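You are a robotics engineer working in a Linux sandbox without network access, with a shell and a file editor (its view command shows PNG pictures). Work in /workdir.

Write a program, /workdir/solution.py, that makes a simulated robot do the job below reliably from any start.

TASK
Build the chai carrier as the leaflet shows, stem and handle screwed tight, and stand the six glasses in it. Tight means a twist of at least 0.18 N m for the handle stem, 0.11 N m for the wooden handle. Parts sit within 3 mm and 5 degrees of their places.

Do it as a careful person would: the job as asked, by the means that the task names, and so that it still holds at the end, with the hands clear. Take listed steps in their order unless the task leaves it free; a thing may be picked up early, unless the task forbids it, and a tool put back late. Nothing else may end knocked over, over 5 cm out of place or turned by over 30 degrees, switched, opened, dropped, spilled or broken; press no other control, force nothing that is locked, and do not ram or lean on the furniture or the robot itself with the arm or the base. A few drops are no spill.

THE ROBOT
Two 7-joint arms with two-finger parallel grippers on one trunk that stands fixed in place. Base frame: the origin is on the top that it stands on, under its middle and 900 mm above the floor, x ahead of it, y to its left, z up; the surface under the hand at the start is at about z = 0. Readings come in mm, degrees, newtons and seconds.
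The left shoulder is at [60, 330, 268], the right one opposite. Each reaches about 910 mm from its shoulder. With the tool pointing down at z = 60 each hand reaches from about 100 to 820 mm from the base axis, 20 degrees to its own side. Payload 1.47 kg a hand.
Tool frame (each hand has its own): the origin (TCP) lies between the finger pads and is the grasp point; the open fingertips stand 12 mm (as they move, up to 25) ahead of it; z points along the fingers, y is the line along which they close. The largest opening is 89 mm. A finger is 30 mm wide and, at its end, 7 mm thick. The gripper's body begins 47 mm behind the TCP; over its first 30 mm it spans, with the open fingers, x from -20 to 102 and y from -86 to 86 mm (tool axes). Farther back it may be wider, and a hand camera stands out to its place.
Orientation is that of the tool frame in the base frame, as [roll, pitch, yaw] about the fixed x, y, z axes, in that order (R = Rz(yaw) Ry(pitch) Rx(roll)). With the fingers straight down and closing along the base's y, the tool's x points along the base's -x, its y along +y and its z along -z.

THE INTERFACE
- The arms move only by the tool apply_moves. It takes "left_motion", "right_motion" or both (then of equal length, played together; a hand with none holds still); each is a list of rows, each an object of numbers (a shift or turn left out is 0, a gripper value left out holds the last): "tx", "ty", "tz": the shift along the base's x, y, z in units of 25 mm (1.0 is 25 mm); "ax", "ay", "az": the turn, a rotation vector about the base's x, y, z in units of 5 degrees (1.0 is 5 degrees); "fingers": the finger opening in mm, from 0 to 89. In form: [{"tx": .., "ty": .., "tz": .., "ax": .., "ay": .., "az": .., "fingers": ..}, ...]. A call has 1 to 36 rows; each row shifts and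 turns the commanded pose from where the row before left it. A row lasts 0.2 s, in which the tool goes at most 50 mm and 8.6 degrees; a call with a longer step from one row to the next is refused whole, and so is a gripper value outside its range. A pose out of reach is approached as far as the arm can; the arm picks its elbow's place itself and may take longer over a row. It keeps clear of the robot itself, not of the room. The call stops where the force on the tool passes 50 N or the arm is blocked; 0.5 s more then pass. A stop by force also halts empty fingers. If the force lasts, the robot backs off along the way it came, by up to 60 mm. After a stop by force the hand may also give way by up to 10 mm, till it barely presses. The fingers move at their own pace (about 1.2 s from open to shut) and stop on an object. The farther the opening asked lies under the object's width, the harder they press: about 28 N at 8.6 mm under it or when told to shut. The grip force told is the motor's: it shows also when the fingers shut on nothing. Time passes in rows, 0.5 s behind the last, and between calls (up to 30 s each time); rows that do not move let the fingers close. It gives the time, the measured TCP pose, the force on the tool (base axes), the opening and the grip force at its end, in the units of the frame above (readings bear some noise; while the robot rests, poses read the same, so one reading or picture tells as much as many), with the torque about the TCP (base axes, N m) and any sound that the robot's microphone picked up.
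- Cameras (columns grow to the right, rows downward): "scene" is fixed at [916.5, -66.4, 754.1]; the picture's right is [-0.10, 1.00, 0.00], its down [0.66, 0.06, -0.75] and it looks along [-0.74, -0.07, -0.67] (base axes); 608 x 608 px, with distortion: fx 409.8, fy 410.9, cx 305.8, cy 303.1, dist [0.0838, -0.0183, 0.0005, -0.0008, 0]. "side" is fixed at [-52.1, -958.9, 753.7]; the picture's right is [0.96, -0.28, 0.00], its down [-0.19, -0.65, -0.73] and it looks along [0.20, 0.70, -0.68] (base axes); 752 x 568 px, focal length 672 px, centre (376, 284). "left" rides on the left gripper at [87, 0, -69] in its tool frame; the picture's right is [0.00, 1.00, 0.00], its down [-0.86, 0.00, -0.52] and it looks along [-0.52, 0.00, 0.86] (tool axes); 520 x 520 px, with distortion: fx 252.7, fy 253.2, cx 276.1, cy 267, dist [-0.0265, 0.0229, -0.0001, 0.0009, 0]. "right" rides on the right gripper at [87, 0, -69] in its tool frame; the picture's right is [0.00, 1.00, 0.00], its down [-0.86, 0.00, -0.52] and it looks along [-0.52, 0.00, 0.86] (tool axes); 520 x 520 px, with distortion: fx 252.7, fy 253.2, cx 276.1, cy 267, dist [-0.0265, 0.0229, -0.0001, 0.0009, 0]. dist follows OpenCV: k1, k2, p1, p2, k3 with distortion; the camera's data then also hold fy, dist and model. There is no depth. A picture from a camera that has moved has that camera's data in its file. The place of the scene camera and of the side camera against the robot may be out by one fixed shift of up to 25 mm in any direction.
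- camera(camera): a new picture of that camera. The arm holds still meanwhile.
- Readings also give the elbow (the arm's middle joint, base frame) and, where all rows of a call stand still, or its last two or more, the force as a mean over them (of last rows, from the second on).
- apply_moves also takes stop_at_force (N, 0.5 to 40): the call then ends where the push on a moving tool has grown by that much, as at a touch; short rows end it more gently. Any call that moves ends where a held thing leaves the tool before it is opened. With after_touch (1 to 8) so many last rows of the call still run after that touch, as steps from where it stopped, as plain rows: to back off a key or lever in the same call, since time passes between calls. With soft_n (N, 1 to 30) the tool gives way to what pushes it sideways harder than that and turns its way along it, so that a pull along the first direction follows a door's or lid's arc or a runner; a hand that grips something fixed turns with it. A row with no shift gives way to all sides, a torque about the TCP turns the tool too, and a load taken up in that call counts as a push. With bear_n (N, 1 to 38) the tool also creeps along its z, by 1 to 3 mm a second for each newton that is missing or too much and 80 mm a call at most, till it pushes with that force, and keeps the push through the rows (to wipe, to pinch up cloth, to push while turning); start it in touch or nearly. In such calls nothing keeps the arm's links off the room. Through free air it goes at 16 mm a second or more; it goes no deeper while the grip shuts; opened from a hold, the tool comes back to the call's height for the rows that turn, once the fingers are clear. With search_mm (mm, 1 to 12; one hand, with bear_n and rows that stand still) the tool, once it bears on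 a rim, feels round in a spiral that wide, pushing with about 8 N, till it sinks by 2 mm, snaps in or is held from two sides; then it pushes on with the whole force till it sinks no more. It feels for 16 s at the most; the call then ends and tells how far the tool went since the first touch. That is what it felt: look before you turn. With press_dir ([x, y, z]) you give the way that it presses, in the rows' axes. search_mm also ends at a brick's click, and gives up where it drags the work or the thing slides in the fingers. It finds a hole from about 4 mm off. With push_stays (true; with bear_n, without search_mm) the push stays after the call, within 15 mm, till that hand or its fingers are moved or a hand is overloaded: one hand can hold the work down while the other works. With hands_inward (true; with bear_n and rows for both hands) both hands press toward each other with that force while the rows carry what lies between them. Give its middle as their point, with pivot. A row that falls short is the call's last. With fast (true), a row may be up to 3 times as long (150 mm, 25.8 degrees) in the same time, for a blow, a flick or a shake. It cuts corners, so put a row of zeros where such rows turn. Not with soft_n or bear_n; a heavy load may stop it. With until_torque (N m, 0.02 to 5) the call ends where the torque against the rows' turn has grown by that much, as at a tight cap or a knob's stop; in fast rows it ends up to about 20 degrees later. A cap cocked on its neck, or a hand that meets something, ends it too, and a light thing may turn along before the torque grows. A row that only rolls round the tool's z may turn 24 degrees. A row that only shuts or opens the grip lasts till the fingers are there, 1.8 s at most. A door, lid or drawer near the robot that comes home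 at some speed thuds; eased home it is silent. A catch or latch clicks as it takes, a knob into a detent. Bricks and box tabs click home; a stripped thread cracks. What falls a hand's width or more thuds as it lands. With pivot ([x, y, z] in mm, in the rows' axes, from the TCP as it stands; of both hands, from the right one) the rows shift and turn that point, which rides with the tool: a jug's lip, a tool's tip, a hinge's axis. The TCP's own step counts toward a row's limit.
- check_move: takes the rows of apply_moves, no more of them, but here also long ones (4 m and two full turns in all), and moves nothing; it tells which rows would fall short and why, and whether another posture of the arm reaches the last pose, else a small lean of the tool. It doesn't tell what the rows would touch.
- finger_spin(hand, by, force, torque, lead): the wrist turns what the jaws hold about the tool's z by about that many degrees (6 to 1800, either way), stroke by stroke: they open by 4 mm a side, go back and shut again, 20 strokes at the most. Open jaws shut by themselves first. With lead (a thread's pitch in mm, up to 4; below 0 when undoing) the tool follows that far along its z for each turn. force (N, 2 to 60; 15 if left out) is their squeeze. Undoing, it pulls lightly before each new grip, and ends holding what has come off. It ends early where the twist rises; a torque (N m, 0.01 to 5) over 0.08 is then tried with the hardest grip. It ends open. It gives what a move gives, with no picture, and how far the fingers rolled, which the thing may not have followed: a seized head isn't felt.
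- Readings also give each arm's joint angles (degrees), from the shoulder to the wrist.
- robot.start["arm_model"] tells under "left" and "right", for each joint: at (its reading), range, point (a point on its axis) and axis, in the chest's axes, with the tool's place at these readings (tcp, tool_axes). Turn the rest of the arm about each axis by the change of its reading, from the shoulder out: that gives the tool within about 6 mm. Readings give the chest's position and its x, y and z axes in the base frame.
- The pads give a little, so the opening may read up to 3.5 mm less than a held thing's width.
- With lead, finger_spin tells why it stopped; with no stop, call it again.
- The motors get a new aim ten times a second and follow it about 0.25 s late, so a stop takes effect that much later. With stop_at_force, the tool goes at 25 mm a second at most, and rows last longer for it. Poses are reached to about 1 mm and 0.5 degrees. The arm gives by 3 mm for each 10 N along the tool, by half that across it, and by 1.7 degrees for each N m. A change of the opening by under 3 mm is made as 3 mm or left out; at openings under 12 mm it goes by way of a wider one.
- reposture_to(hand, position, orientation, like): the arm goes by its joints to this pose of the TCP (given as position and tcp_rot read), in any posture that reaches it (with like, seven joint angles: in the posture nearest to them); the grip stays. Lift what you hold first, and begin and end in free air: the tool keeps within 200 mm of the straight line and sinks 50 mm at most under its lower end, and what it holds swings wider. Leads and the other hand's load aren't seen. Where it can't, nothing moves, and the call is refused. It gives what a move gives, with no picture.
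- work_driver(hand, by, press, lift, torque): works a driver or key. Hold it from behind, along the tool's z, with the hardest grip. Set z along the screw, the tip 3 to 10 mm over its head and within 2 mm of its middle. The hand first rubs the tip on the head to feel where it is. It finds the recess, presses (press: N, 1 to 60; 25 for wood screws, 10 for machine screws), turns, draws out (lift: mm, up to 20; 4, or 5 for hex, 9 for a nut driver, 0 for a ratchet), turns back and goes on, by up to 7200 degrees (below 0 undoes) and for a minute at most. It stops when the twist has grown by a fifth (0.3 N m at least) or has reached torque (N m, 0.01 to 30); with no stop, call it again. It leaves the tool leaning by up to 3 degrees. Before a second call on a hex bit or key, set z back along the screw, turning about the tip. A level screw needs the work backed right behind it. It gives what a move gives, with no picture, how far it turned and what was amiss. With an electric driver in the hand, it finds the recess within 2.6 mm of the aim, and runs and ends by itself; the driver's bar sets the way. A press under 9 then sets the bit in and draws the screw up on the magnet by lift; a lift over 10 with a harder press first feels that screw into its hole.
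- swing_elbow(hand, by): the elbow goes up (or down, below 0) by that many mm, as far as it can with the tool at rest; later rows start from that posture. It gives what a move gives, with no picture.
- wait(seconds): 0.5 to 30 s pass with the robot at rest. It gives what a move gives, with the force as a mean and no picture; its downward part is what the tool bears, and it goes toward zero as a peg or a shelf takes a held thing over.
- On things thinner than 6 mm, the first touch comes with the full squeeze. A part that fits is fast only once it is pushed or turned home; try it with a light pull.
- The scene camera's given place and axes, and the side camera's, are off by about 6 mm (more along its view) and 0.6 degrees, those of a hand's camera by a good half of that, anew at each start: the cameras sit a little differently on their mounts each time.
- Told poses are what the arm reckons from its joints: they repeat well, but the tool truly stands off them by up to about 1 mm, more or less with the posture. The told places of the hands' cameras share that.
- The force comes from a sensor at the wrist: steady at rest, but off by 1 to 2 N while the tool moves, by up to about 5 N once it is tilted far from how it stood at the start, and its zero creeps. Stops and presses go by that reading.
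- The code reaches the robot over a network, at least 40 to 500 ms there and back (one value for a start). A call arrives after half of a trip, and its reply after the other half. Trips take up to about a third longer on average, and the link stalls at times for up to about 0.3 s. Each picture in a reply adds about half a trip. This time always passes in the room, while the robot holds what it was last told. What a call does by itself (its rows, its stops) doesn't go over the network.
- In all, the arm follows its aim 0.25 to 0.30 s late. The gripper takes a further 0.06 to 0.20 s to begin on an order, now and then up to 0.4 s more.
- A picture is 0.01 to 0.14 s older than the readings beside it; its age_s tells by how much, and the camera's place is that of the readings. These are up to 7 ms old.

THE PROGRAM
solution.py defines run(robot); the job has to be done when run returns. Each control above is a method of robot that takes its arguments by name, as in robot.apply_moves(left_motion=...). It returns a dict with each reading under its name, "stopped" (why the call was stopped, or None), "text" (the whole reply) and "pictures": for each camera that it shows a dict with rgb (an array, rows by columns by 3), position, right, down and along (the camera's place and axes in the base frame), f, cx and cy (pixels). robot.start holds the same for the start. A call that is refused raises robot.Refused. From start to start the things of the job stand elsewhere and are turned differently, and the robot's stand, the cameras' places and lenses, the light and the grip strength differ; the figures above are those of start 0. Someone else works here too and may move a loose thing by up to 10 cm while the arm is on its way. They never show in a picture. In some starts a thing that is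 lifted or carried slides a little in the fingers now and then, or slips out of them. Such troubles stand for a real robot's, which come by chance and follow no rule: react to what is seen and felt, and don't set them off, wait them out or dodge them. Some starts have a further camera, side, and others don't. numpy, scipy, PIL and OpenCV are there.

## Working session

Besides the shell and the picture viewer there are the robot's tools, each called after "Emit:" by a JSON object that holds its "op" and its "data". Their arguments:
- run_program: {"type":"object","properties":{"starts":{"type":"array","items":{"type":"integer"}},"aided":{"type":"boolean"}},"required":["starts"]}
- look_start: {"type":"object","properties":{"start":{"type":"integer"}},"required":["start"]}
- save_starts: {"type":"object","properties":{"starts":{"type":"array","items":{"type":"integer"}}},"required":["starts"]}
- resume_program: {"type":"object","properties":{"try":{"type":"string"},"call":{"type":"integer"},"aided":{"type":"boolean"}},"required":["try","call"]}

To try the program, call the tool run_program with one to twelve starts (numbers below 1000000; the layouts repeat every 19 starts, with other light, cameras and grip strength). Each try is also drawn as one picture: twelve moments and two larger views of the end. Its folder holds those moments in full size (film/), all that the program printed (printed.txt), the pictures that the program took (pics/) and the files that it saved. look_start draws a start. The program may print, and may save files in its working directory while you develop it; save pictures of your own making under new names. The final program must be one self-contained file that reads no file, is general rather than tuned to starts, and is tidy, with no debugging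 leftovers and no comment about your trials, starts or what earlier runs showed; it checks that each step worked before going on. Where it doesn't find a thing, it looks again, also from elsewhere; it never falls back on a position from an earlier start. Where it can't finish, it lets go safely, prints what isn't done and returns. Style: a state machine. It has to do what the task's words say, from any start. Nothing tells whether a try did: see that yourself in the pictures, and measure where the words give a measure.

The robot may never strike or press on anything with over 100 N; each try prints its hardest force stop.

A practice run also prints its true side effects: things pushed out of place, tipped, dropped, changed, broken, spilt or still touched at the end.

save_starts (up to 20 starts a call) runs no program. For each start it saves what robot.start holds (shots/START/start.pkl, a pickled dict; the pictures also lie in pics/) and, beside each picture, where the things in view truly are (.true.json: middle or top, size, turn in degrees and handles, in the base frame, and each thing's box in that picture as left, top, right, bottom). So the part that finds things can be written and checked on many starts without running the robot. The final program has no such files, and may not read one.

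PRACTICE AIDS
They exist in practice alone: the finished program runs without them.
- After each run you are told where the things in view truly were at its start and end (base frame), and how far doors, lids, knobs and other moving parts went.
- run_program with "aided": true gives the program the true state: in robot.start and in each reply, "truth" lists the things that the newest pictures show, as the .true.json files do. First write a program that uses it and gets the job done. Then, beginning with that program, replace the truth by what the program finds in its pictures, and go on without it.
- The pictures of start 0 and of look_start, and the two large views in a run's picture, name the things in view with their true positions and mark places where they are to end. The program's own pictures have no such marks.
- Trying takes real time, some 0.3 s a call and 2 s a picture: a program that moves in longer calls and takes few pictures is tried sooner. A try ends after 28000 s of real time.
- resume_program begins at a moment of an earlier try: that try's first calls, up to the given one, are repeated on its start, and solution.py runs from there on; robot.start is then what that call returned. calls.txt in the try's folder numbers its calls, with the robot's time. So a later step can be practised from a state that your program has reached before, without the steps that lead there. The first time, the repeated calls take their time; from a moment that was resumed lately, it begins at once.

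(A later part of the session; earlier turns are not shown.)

View /tmp/sheet.png

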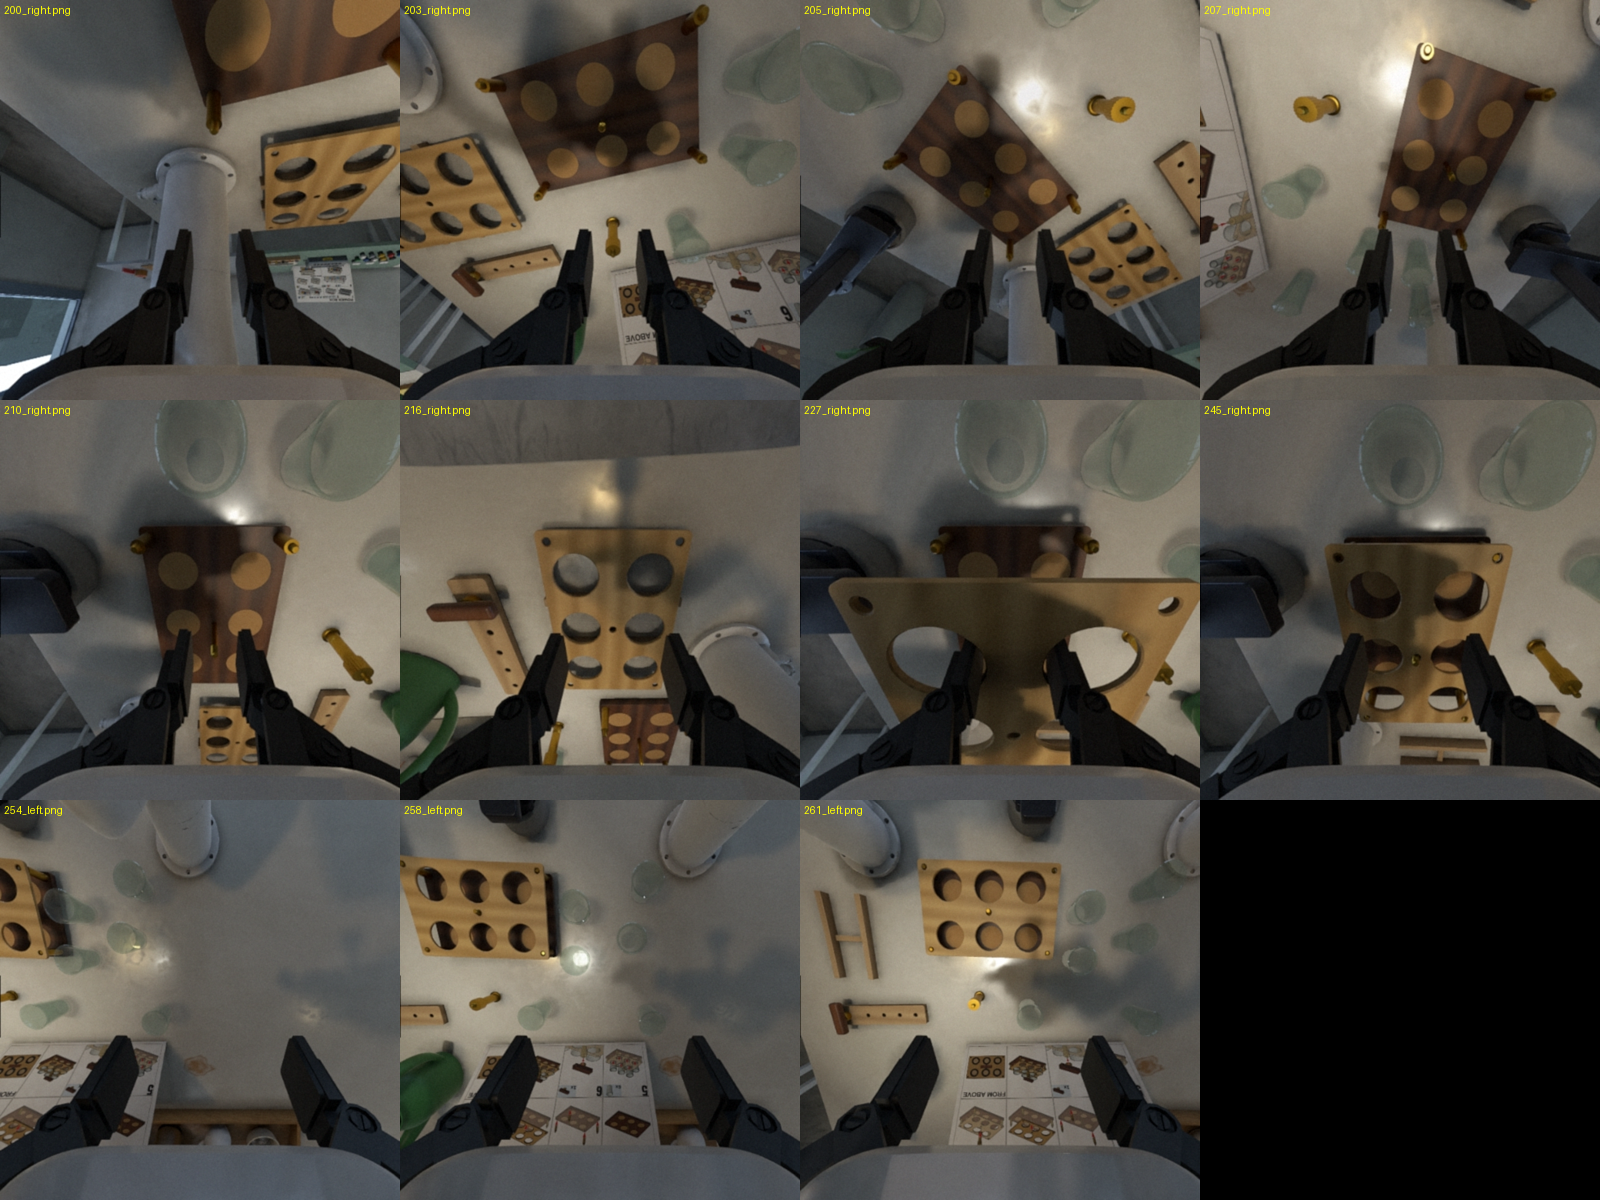

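```bash
cd /workdir && wc -l src/*.py && cat src/i_job.py
```

```text
   73 src/a_head.py
  181 src/b_things.py
   98 src/c_body.py
  274 src/d_arm.py
  222 src/e_view.py
  208 src/f_plan.py
  223 src/g_eyes.py
  300 src/h_hands.py
  236 src/i_job.py
 1815 total
# ---------------------------------------------------------------- the job

class Job:
    """The state machine. Each state does one piece of work and names the next state."""

    MOST_TROUBLES = 14
    MOST_STEPS = 90

    def __init__(self, robot):
        self.world, readings = World(), dict(robot.start)
        self.arms = right, left = [Arm(robot, name, readings, self.world) for name in ('right', 'left')]
        right.other, left.other = left, right
        self.eyes = Eyes(robot, self.world, self.arms)
        self.planner = Planner(self.world, self.arms)
        self.hands = Hands(self.world, self.eyes, self.planner)
        self.troubles = []

    def run(self):
        state = self.survey
        for _ in range(self.MOST_STEPS):
            try:
                state = state()
            except (Trouble, np.linalg.LinAlgError) as trouble:
                self.troubles.append(str(trouble))
                state = self.recover
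            if state is None:
                return
            if len(self.troubles) > self.MOST_TROUBLES:
                break
        self.give_up()

    # Helpers

    def next_step(self):
        kind = self.world.due()
        if kind in TWISTS and self.world.built(kind):
            return self.screw_tight
        return {'pillar': self.fit_part, 'rack': self.fit_part, 'stem': self.start_thread, 'glass': self.stand_glass,
                'handle': self.start_thread, None: self.verify}[kind]

    def view_from(self, arm, choices):
        """A view from the cheapest of the (cost, pose) choices that the arm reaches, as a list of one or none."""
        costs, poses = zip(*choices)
        stations = arm.stations(poses, np.array(costs), arm.bulk(89), [], 0)
        return [self.eyes.look(arm)] if stations and self.hands.hover(arm, stations) else []

    def sweep(self, arm, x):
        """Views of the arm's side of the table from high up."""
        return [view for y in ((380, 170, -40) if arm.shoulder[1] > 0 else (-540, -330, -110))
                for view in self.view_from(arm, [(cost, shift(x, y, 380) @ tool(yaw, lean)) for cost, yaw, lean in
                                                 ((0, 0, 15), (5, 20, 15), (5, -20, 15), (10, 180, 22))])]

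    def circle_base(self, arm):
        """Three views of the base with the hand turned all round."""
        x, y, _ = self.world.one('base').place
        over = shift(np.clip(x, 250, 330), np.clip(y, arm.shoulder[1] - 510, arm.shoulder[1] + 510), 240)
        stations = arm.stations([over @ tool(yaw) for yaw in range(0, 360, 15)], 0, arm.bulk(89), [], 0)
        wound = 120 * np.sign(arm.shoulder[1])
        self.hands.hover(arm, sorted(stations, key=lambda station: station.cost + .3 * abs(station.posture[6] - wound)))
        views, step = [self.eyes.look(arm)], min(arm.roll_room(1) / 2, 120)
        for _ in range(2):
            arm.move(*rolled(arm.aim, step), twist=23)
            views.append(self.eyes.look(arm))
        return views

    def fetch(self, kind, seats, leans=LEANS):
        """Brings a loose part over one of the seats: the arm and that seat, or None if it had to make room first."""
        base = self.world.one('base')
        # The nearest part first, but those that lie flat on the table last.
        parts = sorted(self.world.loose(kind), key=lambda part: (part.middle[2] < BOARD, norm(part.place - base.place)))
        if not parts:
            raise Trouble(f'no loose {kind} was found')
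        seats = [(0, pose) for seat in seats for pose in parts[0].likenesses(seat)]
        targets = [(0, base.pose @ seat) for _, seat in seats]
        ready = [part for part in parts if part.upright or kind == 'pillar']
        for part in ready:
            plan = self.planner.plan(part, targets, leans)
            if plan:
                if kind == 'rack':
                    self.hands.hover(plan.arm, plan.places)
                    self.confirm([self.eyes.look(plan.arm)])
                self.hands.pick(part, plan)
                return plan.arm, self.hands.carry(plan.arm, seats, base)
        if ready:
            self.hands.make_room(ready[0], targets, leans)
        else:
            self.hands.set_aside(parts[0])
        return None

    def confirm(self, views, *parts):
        """Checks that the carrier is in its place and the parts in their seats; returns how far off each one is."""
        self.eyes.check_carrier(views)
        offsets = [self.eyes.offset(views, part) for part in parts]
        for part, offset in zip(parts, offsets):
            if offset is None:
                part.seat = None
                raise Trouble(f'the {part.kind} does not show in its seat')
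        return offsets

    # States

    def survey(self):
        """Looks the table over with both hands, again from elsewhere if something is missing or a trouble recurs."""
        views, recurs = [], any(trouble in self.troubles[:-1] for trouble in self.troubles[-1:])
        for x in 330, 230:
            for arm in self.arms[::-1]:
                views += self.sweep(arm, x)
                self.eyes.find_carrier(views)
                if arm not in self.eyes.calibrated and self.world.all('base'):
                    views += self.circle_base(arm)
                    self.eyes.calibrate(arm, views)
            if len(self.eyes.calibrated) == 2 and self.eyes.find_parts(views) and not recurs:
                break
        return self.shift_rack if recurs else self.clear_site

    def shift_rack(self):
        """Moves the rack a little if it may be in the way of a pillar, and then looks again."""
        plan = self.planner.uncover()
        if not plan:
            return self.clear_site
        self.hands.slide(self.world.one('rack'), plan, plan.places[0].pose @ inverse(plan.grip.pose))
        return self.survey

    def clear_site(self):
        """Sees to it that all seats on the base are in reach, and stands the stem up while there is room for that."""
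        if self.world.built('pillar'):
            return self.next_step()
        pose, in_way = self.planner.site()
        lying_stems = [stem for stem in self.world.loose('stem') if not stem.upright]
        if in_way:
            self.hands.set_aside(in_way[0], [Thing('base', pose)])
        elif not np.allclose(pose, self.world.one('base').pose, atol=.01):
            self.hands.slide_base(pose)
        elif lying_stems:
            self.hands.set_aside(lying_stems[0])
        else:
            return self.next_step()
        return self.clear_site

    def fit_part(self):
        """Sets a pillar in its hole, or the rack on the pillars once they show upright from all round."""
        kind = self.world.due()
        if kind == 'rack':
            self.confirm(self.circle_base(self.arms[0]), *self.world.built('pillar'))
        brought = self.fetch(kind, self.world.open_seats(kind))
        if brought:
            arm, seat = brought
            part = arm.load
            self.hands.push_home(arm, self.hands.insert(arm, self.world.one('base').pose @ seat), seat)
            self.confirm([self.eyes.look(arm)], part)
        return self.next_step()

    def start_thread(self):
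        """Sets the stem or the handle on its stud, so that the handle will end along the carrier."""
        kind = self.world.due()
        brought = self.fetch(kind, [seat @ turn(z=81) for seat in self.world.open_seats(kind)], leans=(0,))
        if brought:
            arm, seat = brought
            pose = self.hands.insert(arm, self.world.one('base').pose @ seat)
            self.hands.meet_thread(arm, pose)
            arm.load.seat = seat
            self.world.move(arm.load, pose)
            if norm((arm.hold @ arm.grip.pose)[:3, 3]) > 4:
                self.hands.release(arm, shift(z=5) @ pose, seat)
        return self.next_step()

    def screw_tight(self):
        part = self.world.one(self.world.due())
        arm = next((arm for arm in self.arms if arm.load is part), None)
        if arm is None:
            plan = self.planner.plan(part, [(0, pose) for pose in part.likenesses(part.pose)], leans=(0,))
            if not plan:
                raise Trouble(f'no grip turns the {part.kind}')
            self.hands.grasp(part, plan)
            arm = plan.arm
        try:
            self.hands.screw(arm)
        finally:
            self.hands.release(arm, part.pose, part.seat)
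        return self.next_step()

    def stand_glass(self):
        """Stands a glass in the rack, and sets it down anew while it shows off the middle of its hole."""
        seats = self.world.open_seats('glass')
        middle = [seat for seat in seats if seat[0, 3] == 0]
        brought = self.fetch('glass', middle or seats)
        if brought:
            arm, seat = brought
            glass, pose = arm.load, self.world.one('base').pose @ seat
            for last in False, False, True:
                self.hands.set_down(arm, pose, seat)
                offset, = self.confirm([self.eyes.look(arm)], glass)
                if last or norm(offset) < 1:
                    break
                self.hands.retake(arm, glass, pose)
                pose = shift(*-offset) @ pose
        return self.next_step()

    def verify(self):
        """Looks the finished carrier over and takes the hands away."""
        self.confirm([view for arm in self.arms for view in self.sweep(arm, 330)], *self.world.built('glass'))
        for arm in self.arms:
            arm.park()
        print('The chai carrier is built and the six glasses stand in it.')

    def recover(self):
        """Frees and raises the hands after a trouble."""
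        for arm in self.arms:
            if arm.load and arm.holds() and arm.load.seat is None:
                self.hands.put_back(arm)
            arm.load = None
            if arm.aim[2, 3] < 200:
                arm.glide(min(arm.opening + 10, 89), shift(z=24) @ arm.aim, pace=8)
            with suppress(Trouble):
                arm.rise(240)
        return self.survey

    def give_up(self):
        """Lets go of what the hands hold, on whatever is below, and tells what is left."""
        for arm in self.arms:
            try:
                if arm.load:
                    arm.glide(shift(z=10 - arm.aim[2, 3]) @ arm.aim, pace=5, stop_at_force=4)
                    arm.glide(arm.grip.opening)
                    arm.load = None
                arm.rise(250, pace=15)
            except Trouble as trouble:
                self.troubles.append(str(trouble))
        left = [f'{kind} ({len(self.world.open_seats(kind))})' for kind in SEATS if self.world.open_seats(kind)]
        left += [f'tightening the {kind}' for kind in TWISTS if not any(part.tight for part in self.world.built(kind))]
        print('Not done:', ', '.join(left) or 'parking the arms')
        print('Last troubles:', '; '.join(self.troubles[-3:]))


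def run(robot):
    Job(robot).run()
```

```bash
cd /workdir && cat src/h_hands.py
```

```text
# ---------------------------------------------------------------- handling the things

PITCH = 1.25  # of both threads
ROUND_ABOUT = [shift(*1.2 * ring * way) for ring in range(5) for way in circle(6 * ring or 1)]
TURNED_ABOUT = [turn(z=angle) for angle in (0, .4, -.4, .8, -.8)] + ROUND_ABOUT[1:7]
# How far above its seat each part meets a hole or a stud, and how it feels its way in there.
ENTRIES = {'pillar': [(10, ROUND_ABOUT)], 'rack': [(22, ROUND_ABOUT), (10, TURNED_ABOUT)],
           'stem': [(16, ROUND_ABOUT)], 'handle': [(12, ROUND_ABOUT)]}


class Hands:
    """Picking, placing, inserting and screwing, each checked by sight or by feel."""

    def __init__(self, world, eyes, planner):
        self.world, self.eyes, self.planner = world, eyes, planner
        self.unseen = []  # places where a thing did not show from close by

    def hover(self, arm, stations):
        """Brings the hand over the first of the stations that the arm can go down to."""
        arm.other.park()
        for station in stations[:6]:
            with suppress(Refusal):
                arm.travel(station.posture, station.hover)
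                if arm.reaches(station.pose):
                    return station
            arm.barred.append(station.posture)
        raise Trouble(f'the {arm.name} hand cannot get there')

    def approach(self, arm, thing, stations, short=0):
        """Looks at a thing from above a station and comes down, or so far short; returns that pose as now seen."""
        station = self.hover(arm, stations)
        on_thing = inverse(thing.pose) @ station.pose
        view = self.eyes.look(arm)
        seen = self.eyes.follow([view], thing)
        if seen is None and any(norm(thing.middle - place) < 5 for place in self.unseen):
            seen = thing.pose  # a new survey has found it there all the same: glare or a finger hides it
        if seen is None:
            self.unseen.append(thing.middle)
            raise Trouble(f'the {thing.kind} is not where it was')
        self.world.move(thing, seen)
        if self.eyes.newcomers(view, thing.place):
            raise Trouble(f'a glass has been moved next to the {thing.kind}')
        pose = seen @ on_thing
        if (arm.glide(shift(z=station.hover[2, 3] - pose[2, 3]) @ pose, shift(z=42) @ pose)
                or arm.glide(shift(z=short) @ pose, pace=5, stop_at_force=7)):
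            arm.barred.append(station.posture)
            if self.world.beyond(pose):
                self.world.leeway = 3
            raise Trouble(f'the hand is stopped on its way down to the {thing.kind}')
        return pose

    def grasp(self, thing, plan):
        arm, grip = plan.arm, plan.grip
        arm.move(grip.opening)
        pose = self.approach(arm, thing, plan.picks)
        x, _, z = (inverse(arm.pose) @ pose)[:3, 3]
        arm.move(0 if grip.width < 20 else grip.width - 10)
        if abs(arm.opening - grip.width) > 5:
            raise Trouble(f'the fingers have no proper grip on the {thing.kind}')
        arm.load, arm.grip, arm.hold = thing, grip, shift(x, 0, z) @ inverse(grip.pose)

    def pick(self, thing, plan):
        arm = plan.arm
        self.grasp(thing, plan)
        thing.seat = None
        clear = arm.berth(thing) @ arm.aim
        arm.move(shift(z=3) @ arm.aim, shift(z=4) @ clear, shift(z=20) @ clear, pace=6)
        arm.rise(HANDLING[thing.kind].hover)

    def carry(self, arm, targets, onto=None):
        """Brings the load over the best of the (cost, pose) targets, on the table or on a thing; returns that pose."""
        for _ in range(4):
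            frame = onto.pose if onto else np.eye(4)
            stations = self.planner.places(arm, arm.load, arm.grip._replace(pose=inverse(arm.hold)),
                                           [(cost, frame @ pose) for cost, pose in targets])
            target = self.hover(arm, stations).pose @ arm.hold
            if not arm.holds():
                raise Trouble(f'the {arm.load.kind} has left the fingers')
            if arm.load.kind == 'rack':  # it fills the camera's view
                return inverse(frame) @ target
            view = self.eyes.look(arm)
            if onto:
                self.eyes.check_carrier([view])
            if not self.eyes.newcomers(view, target[:3, 3]):
                return inverse(frame) @ target
        raise Trouble(f'no place stays free for the {arm.load.kind}')

    def release(self, arm, pose, seat=None):
        thing = arm.load
        arm.load, thing.seat = None, seat
        self.world.move(thing, pose)
        arm.move(arm.grip.opening, shift(z=24) @ arm.aim, pace=8)
        arm.rise(HANDLING[thing.kind].hover)

    def lower(self, arm, pose):
        """Lowers the load till it touches; returns how far the hand then is above its place for the pose."""
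        down, posture = pose @ inverse(arm.hold), arm.posture
        above = arm.aim[2, 3] - down[2, 3]
        if arm.glide(shift(z=above) @ down, shift(z=min(48, above)) @ down):
            arm.barred.append(posture)
            raise Trouble(f'the {arm.name} hand is stopped on its way down')
        if above < 24 or not arm.glide(shift(z=24) @ down, pace=5, stop_at_force=3):
            arm.glide(shift(z=-6) @ down, pace=2, stop_at_force=3)
        height = (arm.pose - down)[2, 3]
        if not arm.holds():
            raise Trouble(f'the {arm.load.kind} has left the fingers')
        if height > 24:
            raise Trouble(f'the {arm.load.kind} met something on its way down')
        return height

    def set_down(self, arm, pose, seat=None):
        self.lower(arm, pose)
        self.release(arm, pose, seat)

    def retake(self, arm, thing, pose):
        """Takes a thing that was just set down at a pose again, in the same grip, and lifts it a little."""
        down = pose @ inverse(arm.hold)
        arm.move(shift(z=42) @ down)
        arm.move(down, pace=5, stop_at_force=7)
        arm.move(arm.grip.width - 10)
        arm.load = thing
        arm.move(shift(z=8) @ down, pace=4)

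    def gauge(self, arm, pose):
        """Touches the load down beside the pose at which it enters, to learn how far it has slid in the fingers."""
        if arm.load.kind == 'rack':
            self.eyes.inspect(arm)
        beside = 9 * arm.aim[:3, 1]
        inward = beside @ (self.world.one('base').place - pose[:3, 3]) > 0
        slid = self.lower(arm, shift(*beside if inward else -beside) @ pose)
        if slid < -5:
            raise Trouble(f'the {arm.load.kind} finds nothing beneath it')
        if slid > 8 and arm.load.kind == 'pillar':  # in the fingertips alone it would swing aside at each touch
            arm.move(arm.grip.opening, shift(z=-slid) @ arm.aim, 0, pace=8)
            if not arm.holds():
                raise Trouble('the fingers have lost the pillar')
        else:
            arm.hold = shift(*-slid * arm.aim[2, :3]) @ arm.hold
        arm.move(shift(z=3) @ arm.aim)

    def enter(self, arm, pose, depth, offsets):
        """Pecks round about where the load goes in, so far above its pose; returns that pose as felt, or None."""
        force, torque = arm.force, arm.torque

        def touches():
            return arm.push - force[2] > 3 or norm(arm.torque - torque) > .15

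        for offset in offsets:
            entry = shift(z=depth) @ pose @ offset @ inverse(arm.hold)
            arm.move(shift(z=2.5) @ entry, shift(z=-3) @ entry, pace=1.5)
            for _ in range(4):  # a load that has sunk a little is on a bevel, which pushes it the right way
                aside = (arm.force - force)[:2]
                if touches() and (arm.pose - entry)[2, 3] < -1.1 and norm(aside) > 1:
                    arm.move(shift(*.6 * aside / norm(aside)) @ arm.aim)
            if not touches():
                return shift(z=3 - depth) @ arm.aim @ arm.hold
            arm.move(shift(z=5.5) @ arm.aim)
            if touches():
                break
        return None

    def insert(self, arm, pose):
        """Enters the load stage by stage, and anew with a wider search if that fails; returns its pose as felt."""
        stages = ENTRIES[arm.load.kind]
        for pecks in 19, 37, 61:
            self.gauge(arm, shift(z=stages[0][0]) @ pose)
            felt = pose
            for depth, offsets in stages:
                felt = None if felt is None else self.enter(arm, felt, depth, offsets[:pecks])
            if felt is not None:
                return felt
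            arm.move(shift(z=40) @ arm.aim, pace=8)
        raise Trouble(f'the {arm.load.kind} does not go in')

    def push_home(self, arm, pose, seat=None):
        free = arm.push
        arm.move(shift(z=-.8) @ pose @ inverse(arm.hold), pace=3)
        if arm.push - free > 12:
            raise Trouble(f'the {arm.load.kind} sticks on its way in')
        self.release(arm, pose, seat)

    def meet_thread(self, arm, pose):
        """Lets the load down its stud to where the thread begins, with a wiggle in case it catches on the way."""
        for _ in range(2):
            arm.glide(pose @ inverse(arm.hold), pace=1, stop_at_force=4)
            pressed = shift(z=-1.5) @ arm.aim
            arm.move(pressed, pressed @ turn(z=4), pressed)

    def put_back(self, arm):
        """Puts the load down where it came from or, if that has failed, on a free spot."""
        thing = arm.load
        arm.rise(HANDLING[thing.kind].hover, pace=10)
        spots = [] if thing.kind in PLATES else self.planner.standing_spots(thing)
        if spots and not thing.upright:
            spots += [(cost + 50, like) for cost, pose in self.planner.lying_spots(thing)
                      for like in thing.likenesses(pose)]
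        targets = [(cost + 200, pose) for cost, pose in spots]
        if not (targets and thing.taken_back):
            targets += [(0, pose) for pose in thing.likenesses(arm.berth(thing) @ thing.pose)]
        thing.taken_back = True
        pose = self.carry(arm, targets)
        if thing.kind == 'pillar' and thing.upright and 3 < pose[2, 3] < 9:  # its foot was in a hole
            self.push_home(arm, self.insert(arm, pose))
        else:
            self.set_down(arm, pose)

    def roll_out(self, thing):
        """Rolls or drags a toppled thing a little way into the open, under the closed fingertips."""
        arm, stations, way = self.planner.roll(thing)
        arm.move(0)
        pose = self.approach(arm, thing, stations, short=12)
        lead = (apply(pose, fingertip(0) * UP[None])[0] - thing.middle) @ way
        stroke, share = (48, 1) if thing.kind == 'handle' else (20 - 2 * lead, .5)
        arm.glide(shift(z=-8) @ pose, pace=3, stop_at_force=3)
        arm.move(shift(z=-1) @ arm.aim)
        arm.glide(shift(*stroke * way) @ arm.aim, pace=4, stop_at_force=12)
        arm.rise(180, pace=15)
        thing.pose = shift(*share * stroke * way) @ thing.pose

    def set_aside(self, thing, avoid=()):
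        """Moves a thing to a handier spot, or else what is in the way of that."""
        for _ in range(3):
            plan = thing.kind not in ('base', 'rack') and self.planner.relay(thing, avoid)
            if plan:
                self.pick(thing, plan)
                self.set_down(plan.arm, self.carry(plan.arm, plan.targets))
                return
            hindrance = thing.kind not in ('base', 'rack') and self.planner.hindrance(thing, self.planner.relay, avoid)
            if not hindrance:
                break
            thing, avoid = hindrance[0], [*avoid, *hindrance[1]]
        if thing.upright:
            raise Trouble(f'no grip moves the {thing.kind}')
        self.roll_out(thing)

    def make_room(self, thing, targets, leans):
        """Helps a thing that can't be taken to its targets; a toppled one and what hinders it are moved by turns."""
        planner, thing.helped = self.planner, thing.helped + 1
        hindrance = (thing.upright or thing.helped % 2) and planner.hindrance(thing, planner.plan, targets, leans)
        self.set_aside(*hindrance or [thing])

    def slide(self, plate, plan, pose):
        """Moves the base or the rack to a pose nearby, just above what it stands on."""
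        arm, move = plan.arm, pose @ inverse(plate.pose)
        self.grasp(plate, plan)
        try:
            arm.move(shift(z=6) @ arm.aim, pace=3)
            arm.move(move @ arm.aim, pace=10)
            arm.glide(shift(z=-9) @ arm.aim, pace=2, stop_at_force=5)
        finally:
            self.release(arm, pose)

    def slide_base(self, pose):
        base = self.world.one('base')
        targets = [(0, pose) for pose in base.likenesses(pose)]
        plan = self.planner.plan(base, targets)
        if plan:
            self.slide(base, plan, pose)
        else:
            self.make_room(base, targets, LEANS)

    def screw(self, arm):
        """Turns the part in the fingers down its thread, stroke by stroke, till the twist says that it is tight."""
        part, base = arm.load, self.world.one('base')
        bar, wanted = part.kind == 'handle', 1.4 * TWISTS[part.kind]
        axis, free, resumed = arm.aim[:2, 3], arm.torque[2], part.turned != 0

        def centred():
            return shift(*axis, arm.aim[2, 3]) @ tool(heading(-arm.aim[:, 0]))

        def roll(angle, twist, **options):
            before = arm.pose
            stopped = arm.glide(*rolled(arm.aim, angle, PITCH), twist=twist, **options)
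            angle = (heading(before[:, 0]) - heading(arm.pose[:, 0]) + 30) % 360 - 30
            part.turned += angle
            part.seat = part.seat @ turn(z=-angle)
            part.pose = base.pose @ part.seat
            return stopped

        for _ in range(24):
            stroke = min(arm.roll_room(1) - 30, 180 if bar else 270)
            brisk = part.turned + stroke < 3 * 360 and not resumed
            if stroke > 0 and roll(stroke, 20 if brisk else 8, until_torque=.52 * wanted + .02 * bar):
                for _ in range(10):
                    roll(3, 1)
                    if arm.torque[2] - free > wanted:
                        if part.turned < 2.5 * 360:
                            raise Trouble(f'the {part.kind} jams before it is down')
                        part.tight = True
                        return
            top = shift(z=32 * bar) @ centred()
            back = rolled(top, -180 if bar else -min(arm.roll_room(-1), 285))
            arm.move(arm.grip.opening, centred(), top, *back, shift(z=-32 * bar) @ back[-1], twist=23)
            free = arm.torque[2]
            arm.move(arm.grip.width - 10)
            if not arm.holds():
                raise Trouble(f'the fingers have lost the {part.kind}')
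        raise Trouble(f'the {part.kind} does not get tight')
```

```bash
cd /workdir && cat src/g_eyes.py && cat src/a_head.py
```

```text
# ---------------------------------------------------------------- finding the things

CELL = 4
COUNTS = {'base': 1, 'rack': 1, 'handle': 1, 'stem': 1, 'pillar': 4, 'glass': 6}
# The least contrast along its outline for a sighting of a thing, and for a part that is looked for in its seat.
CONTRAST = {'base': .35, 'rack': .3, 'deck': .3, 'handle': .25, 'stem': .35, 'pillar': .33, 'glass': .2}
SEATED_CONTRAST = {'pillar': .16, 'rack': .16, 'stem': .16, 'handle': .16, 'brim': .1}


def cells(x_low, x_high, y_low, y_high):
    x, y = np.meshgrid(np.arange(x_low, x_high, CELL), np.arange(y_low, y_high, CELL), indexing='ij')
    return np.stack([x, y, 0 * x], -1).astype(float)


def cells_round(place, reach):
    return cells(place[0] - reach, place[0] + reach, place[1] - reach, place[1] + reach)


def stances(kind):
    """The ways a thing may rest: its pose at the origin, heights to look at, turns to try, whether on any ground."""
    if kind in PLATES:
        top = SHAPES[kind][0].heights[1]
        return [(shift(z=foot), [foot + top], range(0, 180, 5), not foot)
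                for foot in ((20, 0) if kind == 'rack' else (0,))]
    on_side = lying(kind, (0, 0), 0), [LYING[kind][0]], range(0, 180 if kind == 'pillar' else 360, 15), True
    if kind == 'handle':
        level = (shift(z=BOARD), BOARD + 26, False), (shift(), 26, True), (shift(z=32) @ turn(y=180), 12, True)
        return [(pose, [height], range(0, 180, 15), anywhere) for pose, height, anywhere in level] + [on_side]
    if kind == 'pillar':  # in a hole, or on top of the board or the base
        return [(shift(z=foot), [foot + 22, foot + 44], [0], False) for foot in (BOARD - 10, BOARD)] + [on_side]
    return [(shift(), {'stem': [12, 40, 68], 'glass': [20, 50, 78]}[kind], [0], False), on_side]


def template(thing, height):
    """Weights that add up the evidence inside a thing's section and take off that round it."""
    half = CELL * (42 if thing.kind in PLATES else 16)
    grid = cells(-half, half + 1, -half, half + 1) + (height - .1) * UP
    distance = thing.distance(grid)
    inside, around = distance < 0, (distance > 3) & (distance < 13)
    if thing.kind in PLATES:
        rounds = norm((grid[:, :, None] - apply(thing.pose, PADS))[..., :2]).min(-1)
        inside, around = inside & (rounds > 28), around | (rounds < 22)
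    return inside / inside.sum() - around / around.sum()


def candidates(kind, views, ground, count):
    """The likeliest poses of a kind of thing on a grid of places, well apart."""
    def section(height):
        evidence = seen = 0
        for view in views:
            pixels = view.project(grid + height * UP)
            weight = pick_out(view.open, pixels) / norm(grid - view.pose[:3, 3]) ** 4
            evidence += weight * pick_out(view.evidence[SHAPES[kind][0].material], pixels)
            seen += weight
        return evidence / np.maximum(seen, 1e-20)

    for stance, heights, turns, anywhere in stances(kind):
        grid = ground * (1, 1, anywhere)
        sections = [section(height) for height in heights]
        poses = [turn(z=angle) @ stance for angle in turns]
        scores = np.array([np.mean([cv2.filter2D(picture, -1, template(Thing(kind, pose), height))
                                    for picture, height in zip(sections, heights)], 0) for pose in poses])
        for _ in range(count):
            index, *cell = np.unravel_index(scores.argmax(), scores.shape)
            if scores.max() < .15:
                break
            yield shift(*grid[tuple(cell)]) @ poses[index]
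            if turns[-1] > 180:
                yield shift(*grid[tuple(cell)]) @ turn(z=180) @ poses[index]
            scores[:, norm(grid - grid[tuple(cell)]) < (24 if kind == 'pillar' else 44)] = 0


def collides(thing, others):
    """Whether a thing would be where another already is."""
    core = thing.core
    if thing.upright and thing.kind != 'pillar':
        core = np.r_[core, core * (1, 1, 0) + 8 * UP]
    return any(other.distance(core).min() < (18 if thing.kind == 'glass' else 4) for other in others)


class Eyes:
    def __init__(self, robot, world, arms):
        self.robot, self.world, self.arms = robot, world, arms
        self.calibrated = set()

    def look(self, arm):
        return View(self.robot.camera(camera=arm.name)['pictures'][arm.name], arm)

    def find(self, kind, views, count, known, grid=cells(-100, 640, -800, 640)):
        """Up to so many things of a kind that the views show, besides the known ones."""
        sightings = []
        for pose in candidates(kind, views, self.world.ground(grid, kind), count + 2):
            thing = Thing(kind, pose)
            near = sorted(views, key=lambda view: -view.shows(thing) / norm(view.pose[:3, 3] - thing.place))[:6]
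            if not collides(thing, known):
                sightings.append(fit(thing, near, (8, 4, 2, 2) if kind in PLATES else (5, 3, 2)))
            if len(views) > 1 and abs(pose[2, 2]) < .5:
                sightings += self.propped(thing, near)
        found = {}
        for pose, score, seen in sorted(sightings, key=lambda sighting: -sighting.score):
            thing = Thing(kind, pose)
            if score > CONTRAST[kind] and not collides(thing, [*known, *found]):
                found[thing] = seen
        return [thing for thing, seen in found.items() if seen > .6][:count]

    def propped(self, thing, views):
        """Sightings of a toppled thing with one end on the table and the other on the edge of something flat."""
        across, middle = np.cross(UP, thing.pose[:3, 1 if thing.kind == 'handle' else 2]), thing.middle
        flats = [flat for flat in self.world.flats() if abs(flat.distance(middle)) < 35]
        for tilt in (18, -18, 26, -26, 34, -34) if flats else ():
            pose = shift(*middle) @ turn(*tilt * across) @ shift(*-middle) @ thing.pose
            pose = shift(z=-apply(pose, thing.points)[:, 2].min()) @ pose
            pose, score, seen = fit(Thing(thing.kind, pose), views, (5, 3, 2))
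            gap = min(flat.distance(Thing(thing.kind, pose).core).min() for flat in flats) - LYING[thing.kind][0]
            yield Sighting(pose, score - .04 - .015 * max(gap, 0), seen)

    def follow(self, views, thing, tolerance=12):
        """The pose of a thing that should be about where it was, or None if the views don't show it there."""
        pose, score, seen = best_of(fit(thing, views, reaches) for reaches in ((3, 2, 2), (7, 4, 2, 2)))
        near = norm(Thing(thing.kind, pose).middle - thing.middle) < tolerance
        glossy = thing.kind in ('base', 'pillar', 'stem')
        return pose if near and score > CONTRAST[thing.kind] * (.7 if glossy else 1) and seen > .12 else None

    def calibrate(self, arm, views):
        """Finds how a hand's camera sits on its mount, from views of the base all round."""
        base = self.world.one('base')
        pose, score, _ = fit(base, [view for view in views if view.arm is arm], (14, 8, 4, 2, 2), mount=True)
        if score < .55:
            arm.mount = np.eye(4)
            raise Trouble(f'the {arm.name} camera does not show the base clearly')
        self.calibrated.add(arm)
        self.world.move(base, pose)

    def find_carrier(self, views):
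        """Finds the base, and with it what is built in."""
        world = self.world
        if not world.all('base'):
            world.things += self.find('base', views, 1, [])
        elif not self.follow_carrier(views):
            base = world.one('base')
            for top in self.find(world.top().kind, views, 1, []):
                world.move(base, top.pose @ turn(z=180 * (top.pose[:, 0] @ base.pose[:, 0] < 0)))

    def follow_carrier(self, views):
        pose = self.follow(views, self.world.top(), 20) if views else None
        if pose is not None:
            self.world.move(self.world.one('base'), pose)
        return pose is not None

    def check_carrier(self, views):
        """Makes sure that the carrier is where it was, unless the views show too little of it."""
        if any(view.shows(self.world.top()) > .15 for view in views) and not self.follow_carrier(views):
            raise Trouble('the carrier is not where it was')

    def find_built(self, views):
        """Takes note of parts that have come to rest in the seats now due."""
        world, kind = self.world, self.world.due()
        base = world.one('base')
        for seat in world.open_seats(kind) if kind else []:
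            for angle in range(0, 180, 12 if kind == 'handle' else 180):
                trial = Thing(kind, base.pose @ shift(z=5 * (kind in TWISTS)) @ seat @ turn(z=angle))
                if self.offset(views, trial) is not None:
                    trial.seat = inverse(base.pose) @ trial.pose
                    world.things.append(trial)
                    break

    def lying_contrast(self, views, place):
        """How well a pillar shows lying over a place, where it could pass for one that stands."""
        found = [pillar for pillar in self.find('pillar', views, 1, [], cells_round(place, 48)) if not pillar.upright]
        return sum(fit(pillar, views, ()).score for pillar in found if pillar.distance(place) < 8)

    def offset(self, views, part):
        """How far a part shows off its pose on the carrier, or None if the views don't show it there."""
        part = Thing('brim', part.pose) if part.kind == 'glass' else part
        views = [view for view in views if view.shows(part) > .5]
        if not views:
            return None
        if part.kind == 'rack':
            pose, score, _ = fit(part, views, spread=(3, 3, 8, 3, 3, 1))
        else:
            pose, score, _ = fit(part, views, (3, 2, 2), (2, 2, 0, 0, 0, 4 * (part.kind == 'handle')))
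        if part.kind == 'pillar' and self.lying_contrast(views, part.place + 17 * UP) > 2.1 * score:
            return None
        offsets, limit = apply(pose - part.pose, part.points), 3 if part.kind == 'pillar' else 4.5
        return offsets.mean(0) if score > SEATED_CONTRAST[part.kind] and norm(offsets).max() < limit else None

    def find_parts(self, views):
        """Finds all loose parts anew; returns whether none is missing."""
        world = self.world
        self.find_built(views)
        stands = world.all('rest') + world.all('board')
        known = world.carrier() + self.arms[0].trunk
        for kind in list(COUNTS)[1:]:
            missing = COUNTS[kind] - sum(thing.kind == kind for thing in known)
            brass = [thing for thing in known if thing.kind in ('stem', 'pillar')]
            known += self.find(kind, [view.without(brass) for view in views], missing, known) if missing else []
        parts = [thing for thing in known if thing.kind in COUNTS]
        if not stands:
            stands += [Thing('rest', thing.pose @ shift(z=-20)) for thing in parts if thing.kind == 'rack']
            stands += [Thing('board', shift(*thing.place[:2]) @ turn(z=90)) for thing in parts
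                       if thing.kind in ('pillar', 'handle')]
            world.edge = max(thing.middle[0] for thing in parts) + 25
        world.things = parts + stands
        return len(parts) == sum(COUNTS.values())

    def newcomers(self, view, place):
        """Takes note of glasses that now stand near a place; returns whether there are any."""
        found = self.find('glass', [view], 2, self.world.things + self.arms[0].trunk, cells_round(place, 160))
        found = [glass for glass in found if glass.upright and glass.place[0] < self.world.edge + 20
                 and fit(glass, [view], (2,)).score > .3]
        self.world.things += found
        return bool(found)

    def inspect(self, arm):
        """Looks whether the rack has tipped or slid in the fingers, and takes note of it."""
        view, held = self.look(arm), arm.pose @ arm.hold
        slips = np.eye(4), turn(y=12), turn(y=-12), shift(z=12), shift(z=-12)
        pose, score, _ = best_of(fit(Thing('rack', arm.pose @ slip @ arm.hold), [view], (12, 6, 2, 2),
                                     (5, 2, 5, 1, 8, 2), arm.pose) for slip in slips)
        if score > .25 and norm(apply(pose - held, arm.load.points)).mean() > 3.5:
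            arm.hold = inverse(arm.pose) @ pose


"""Builds the chai carrier: pillars, rack, stem, six glasses, wooden handle.

Lengths are in mm, angles in degrees, poses are 4 x 4 matrices in the base frame.
"""
from collections import namedtuple
from contextlib import suppress
from copy import copy

import cv2
import numpy as np
from scipy.ndimage import gaussian_filter, map_coordinates
from scipy.sparse.csgraph import dijkstra
from scipy.spatial.transform import Rotation

UP = np.array([0., 0., 1.])


class Trouble(Exception):
    """A step did not work out; the state machine looks again and goes on."""


class Refusal(Trouble):
    """A move could not be begun."""


# ---------------------------------------------------------------- poses

def shift(x=0., y=0., z=0.):
    pose = np.eye(4)
    pose[:3, 3] = x, y, z
    return pose


def turn(x=0., y=0., z=0.):
    """The pose of a rotation vector."""
    pose = np.eye(4)
    pose[:3, :3] = Rotation.from_rotvec([x, y, z], degrees=True).as_matrix()
    return pose


def tool(yaw, lean=0.):
    """Fingers down; a positive lean raises the camera's side of the hand."""
    return turn(z=yaw) @ turn(y=lean + 180)


def inverse(pose):
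    return np.linalg.inv(pose)


def apply(pose, points):
    """Maps points by one pose, or by each pose of a stack."""
    return points @ np.swapaxes(pose[..., :3, :3], -1, -2) + pose[..., None, :3, 3]


def heading(vector):
    return np.degrees(np.arctan2(vector[1], vector[0]))


def roll_pitch_yaw(pose):
    yaw = heading(pose[:, 0])
    rest = turn(z=-yaw) @ pose
    return np.array([heading((rest[1, 1], -rest[1, 2])), heading((rest[0, 0], -rest[2, 0])), yaw])


def norm(vectors):
    return np.linalg.norm(vectors, axis=-1)


def circle(count):
    angles = np.arange(count) * 2 * np.pi / count
    return np.c_[np.cos(angles), np.sin(angles), np.zeros(count)]
```

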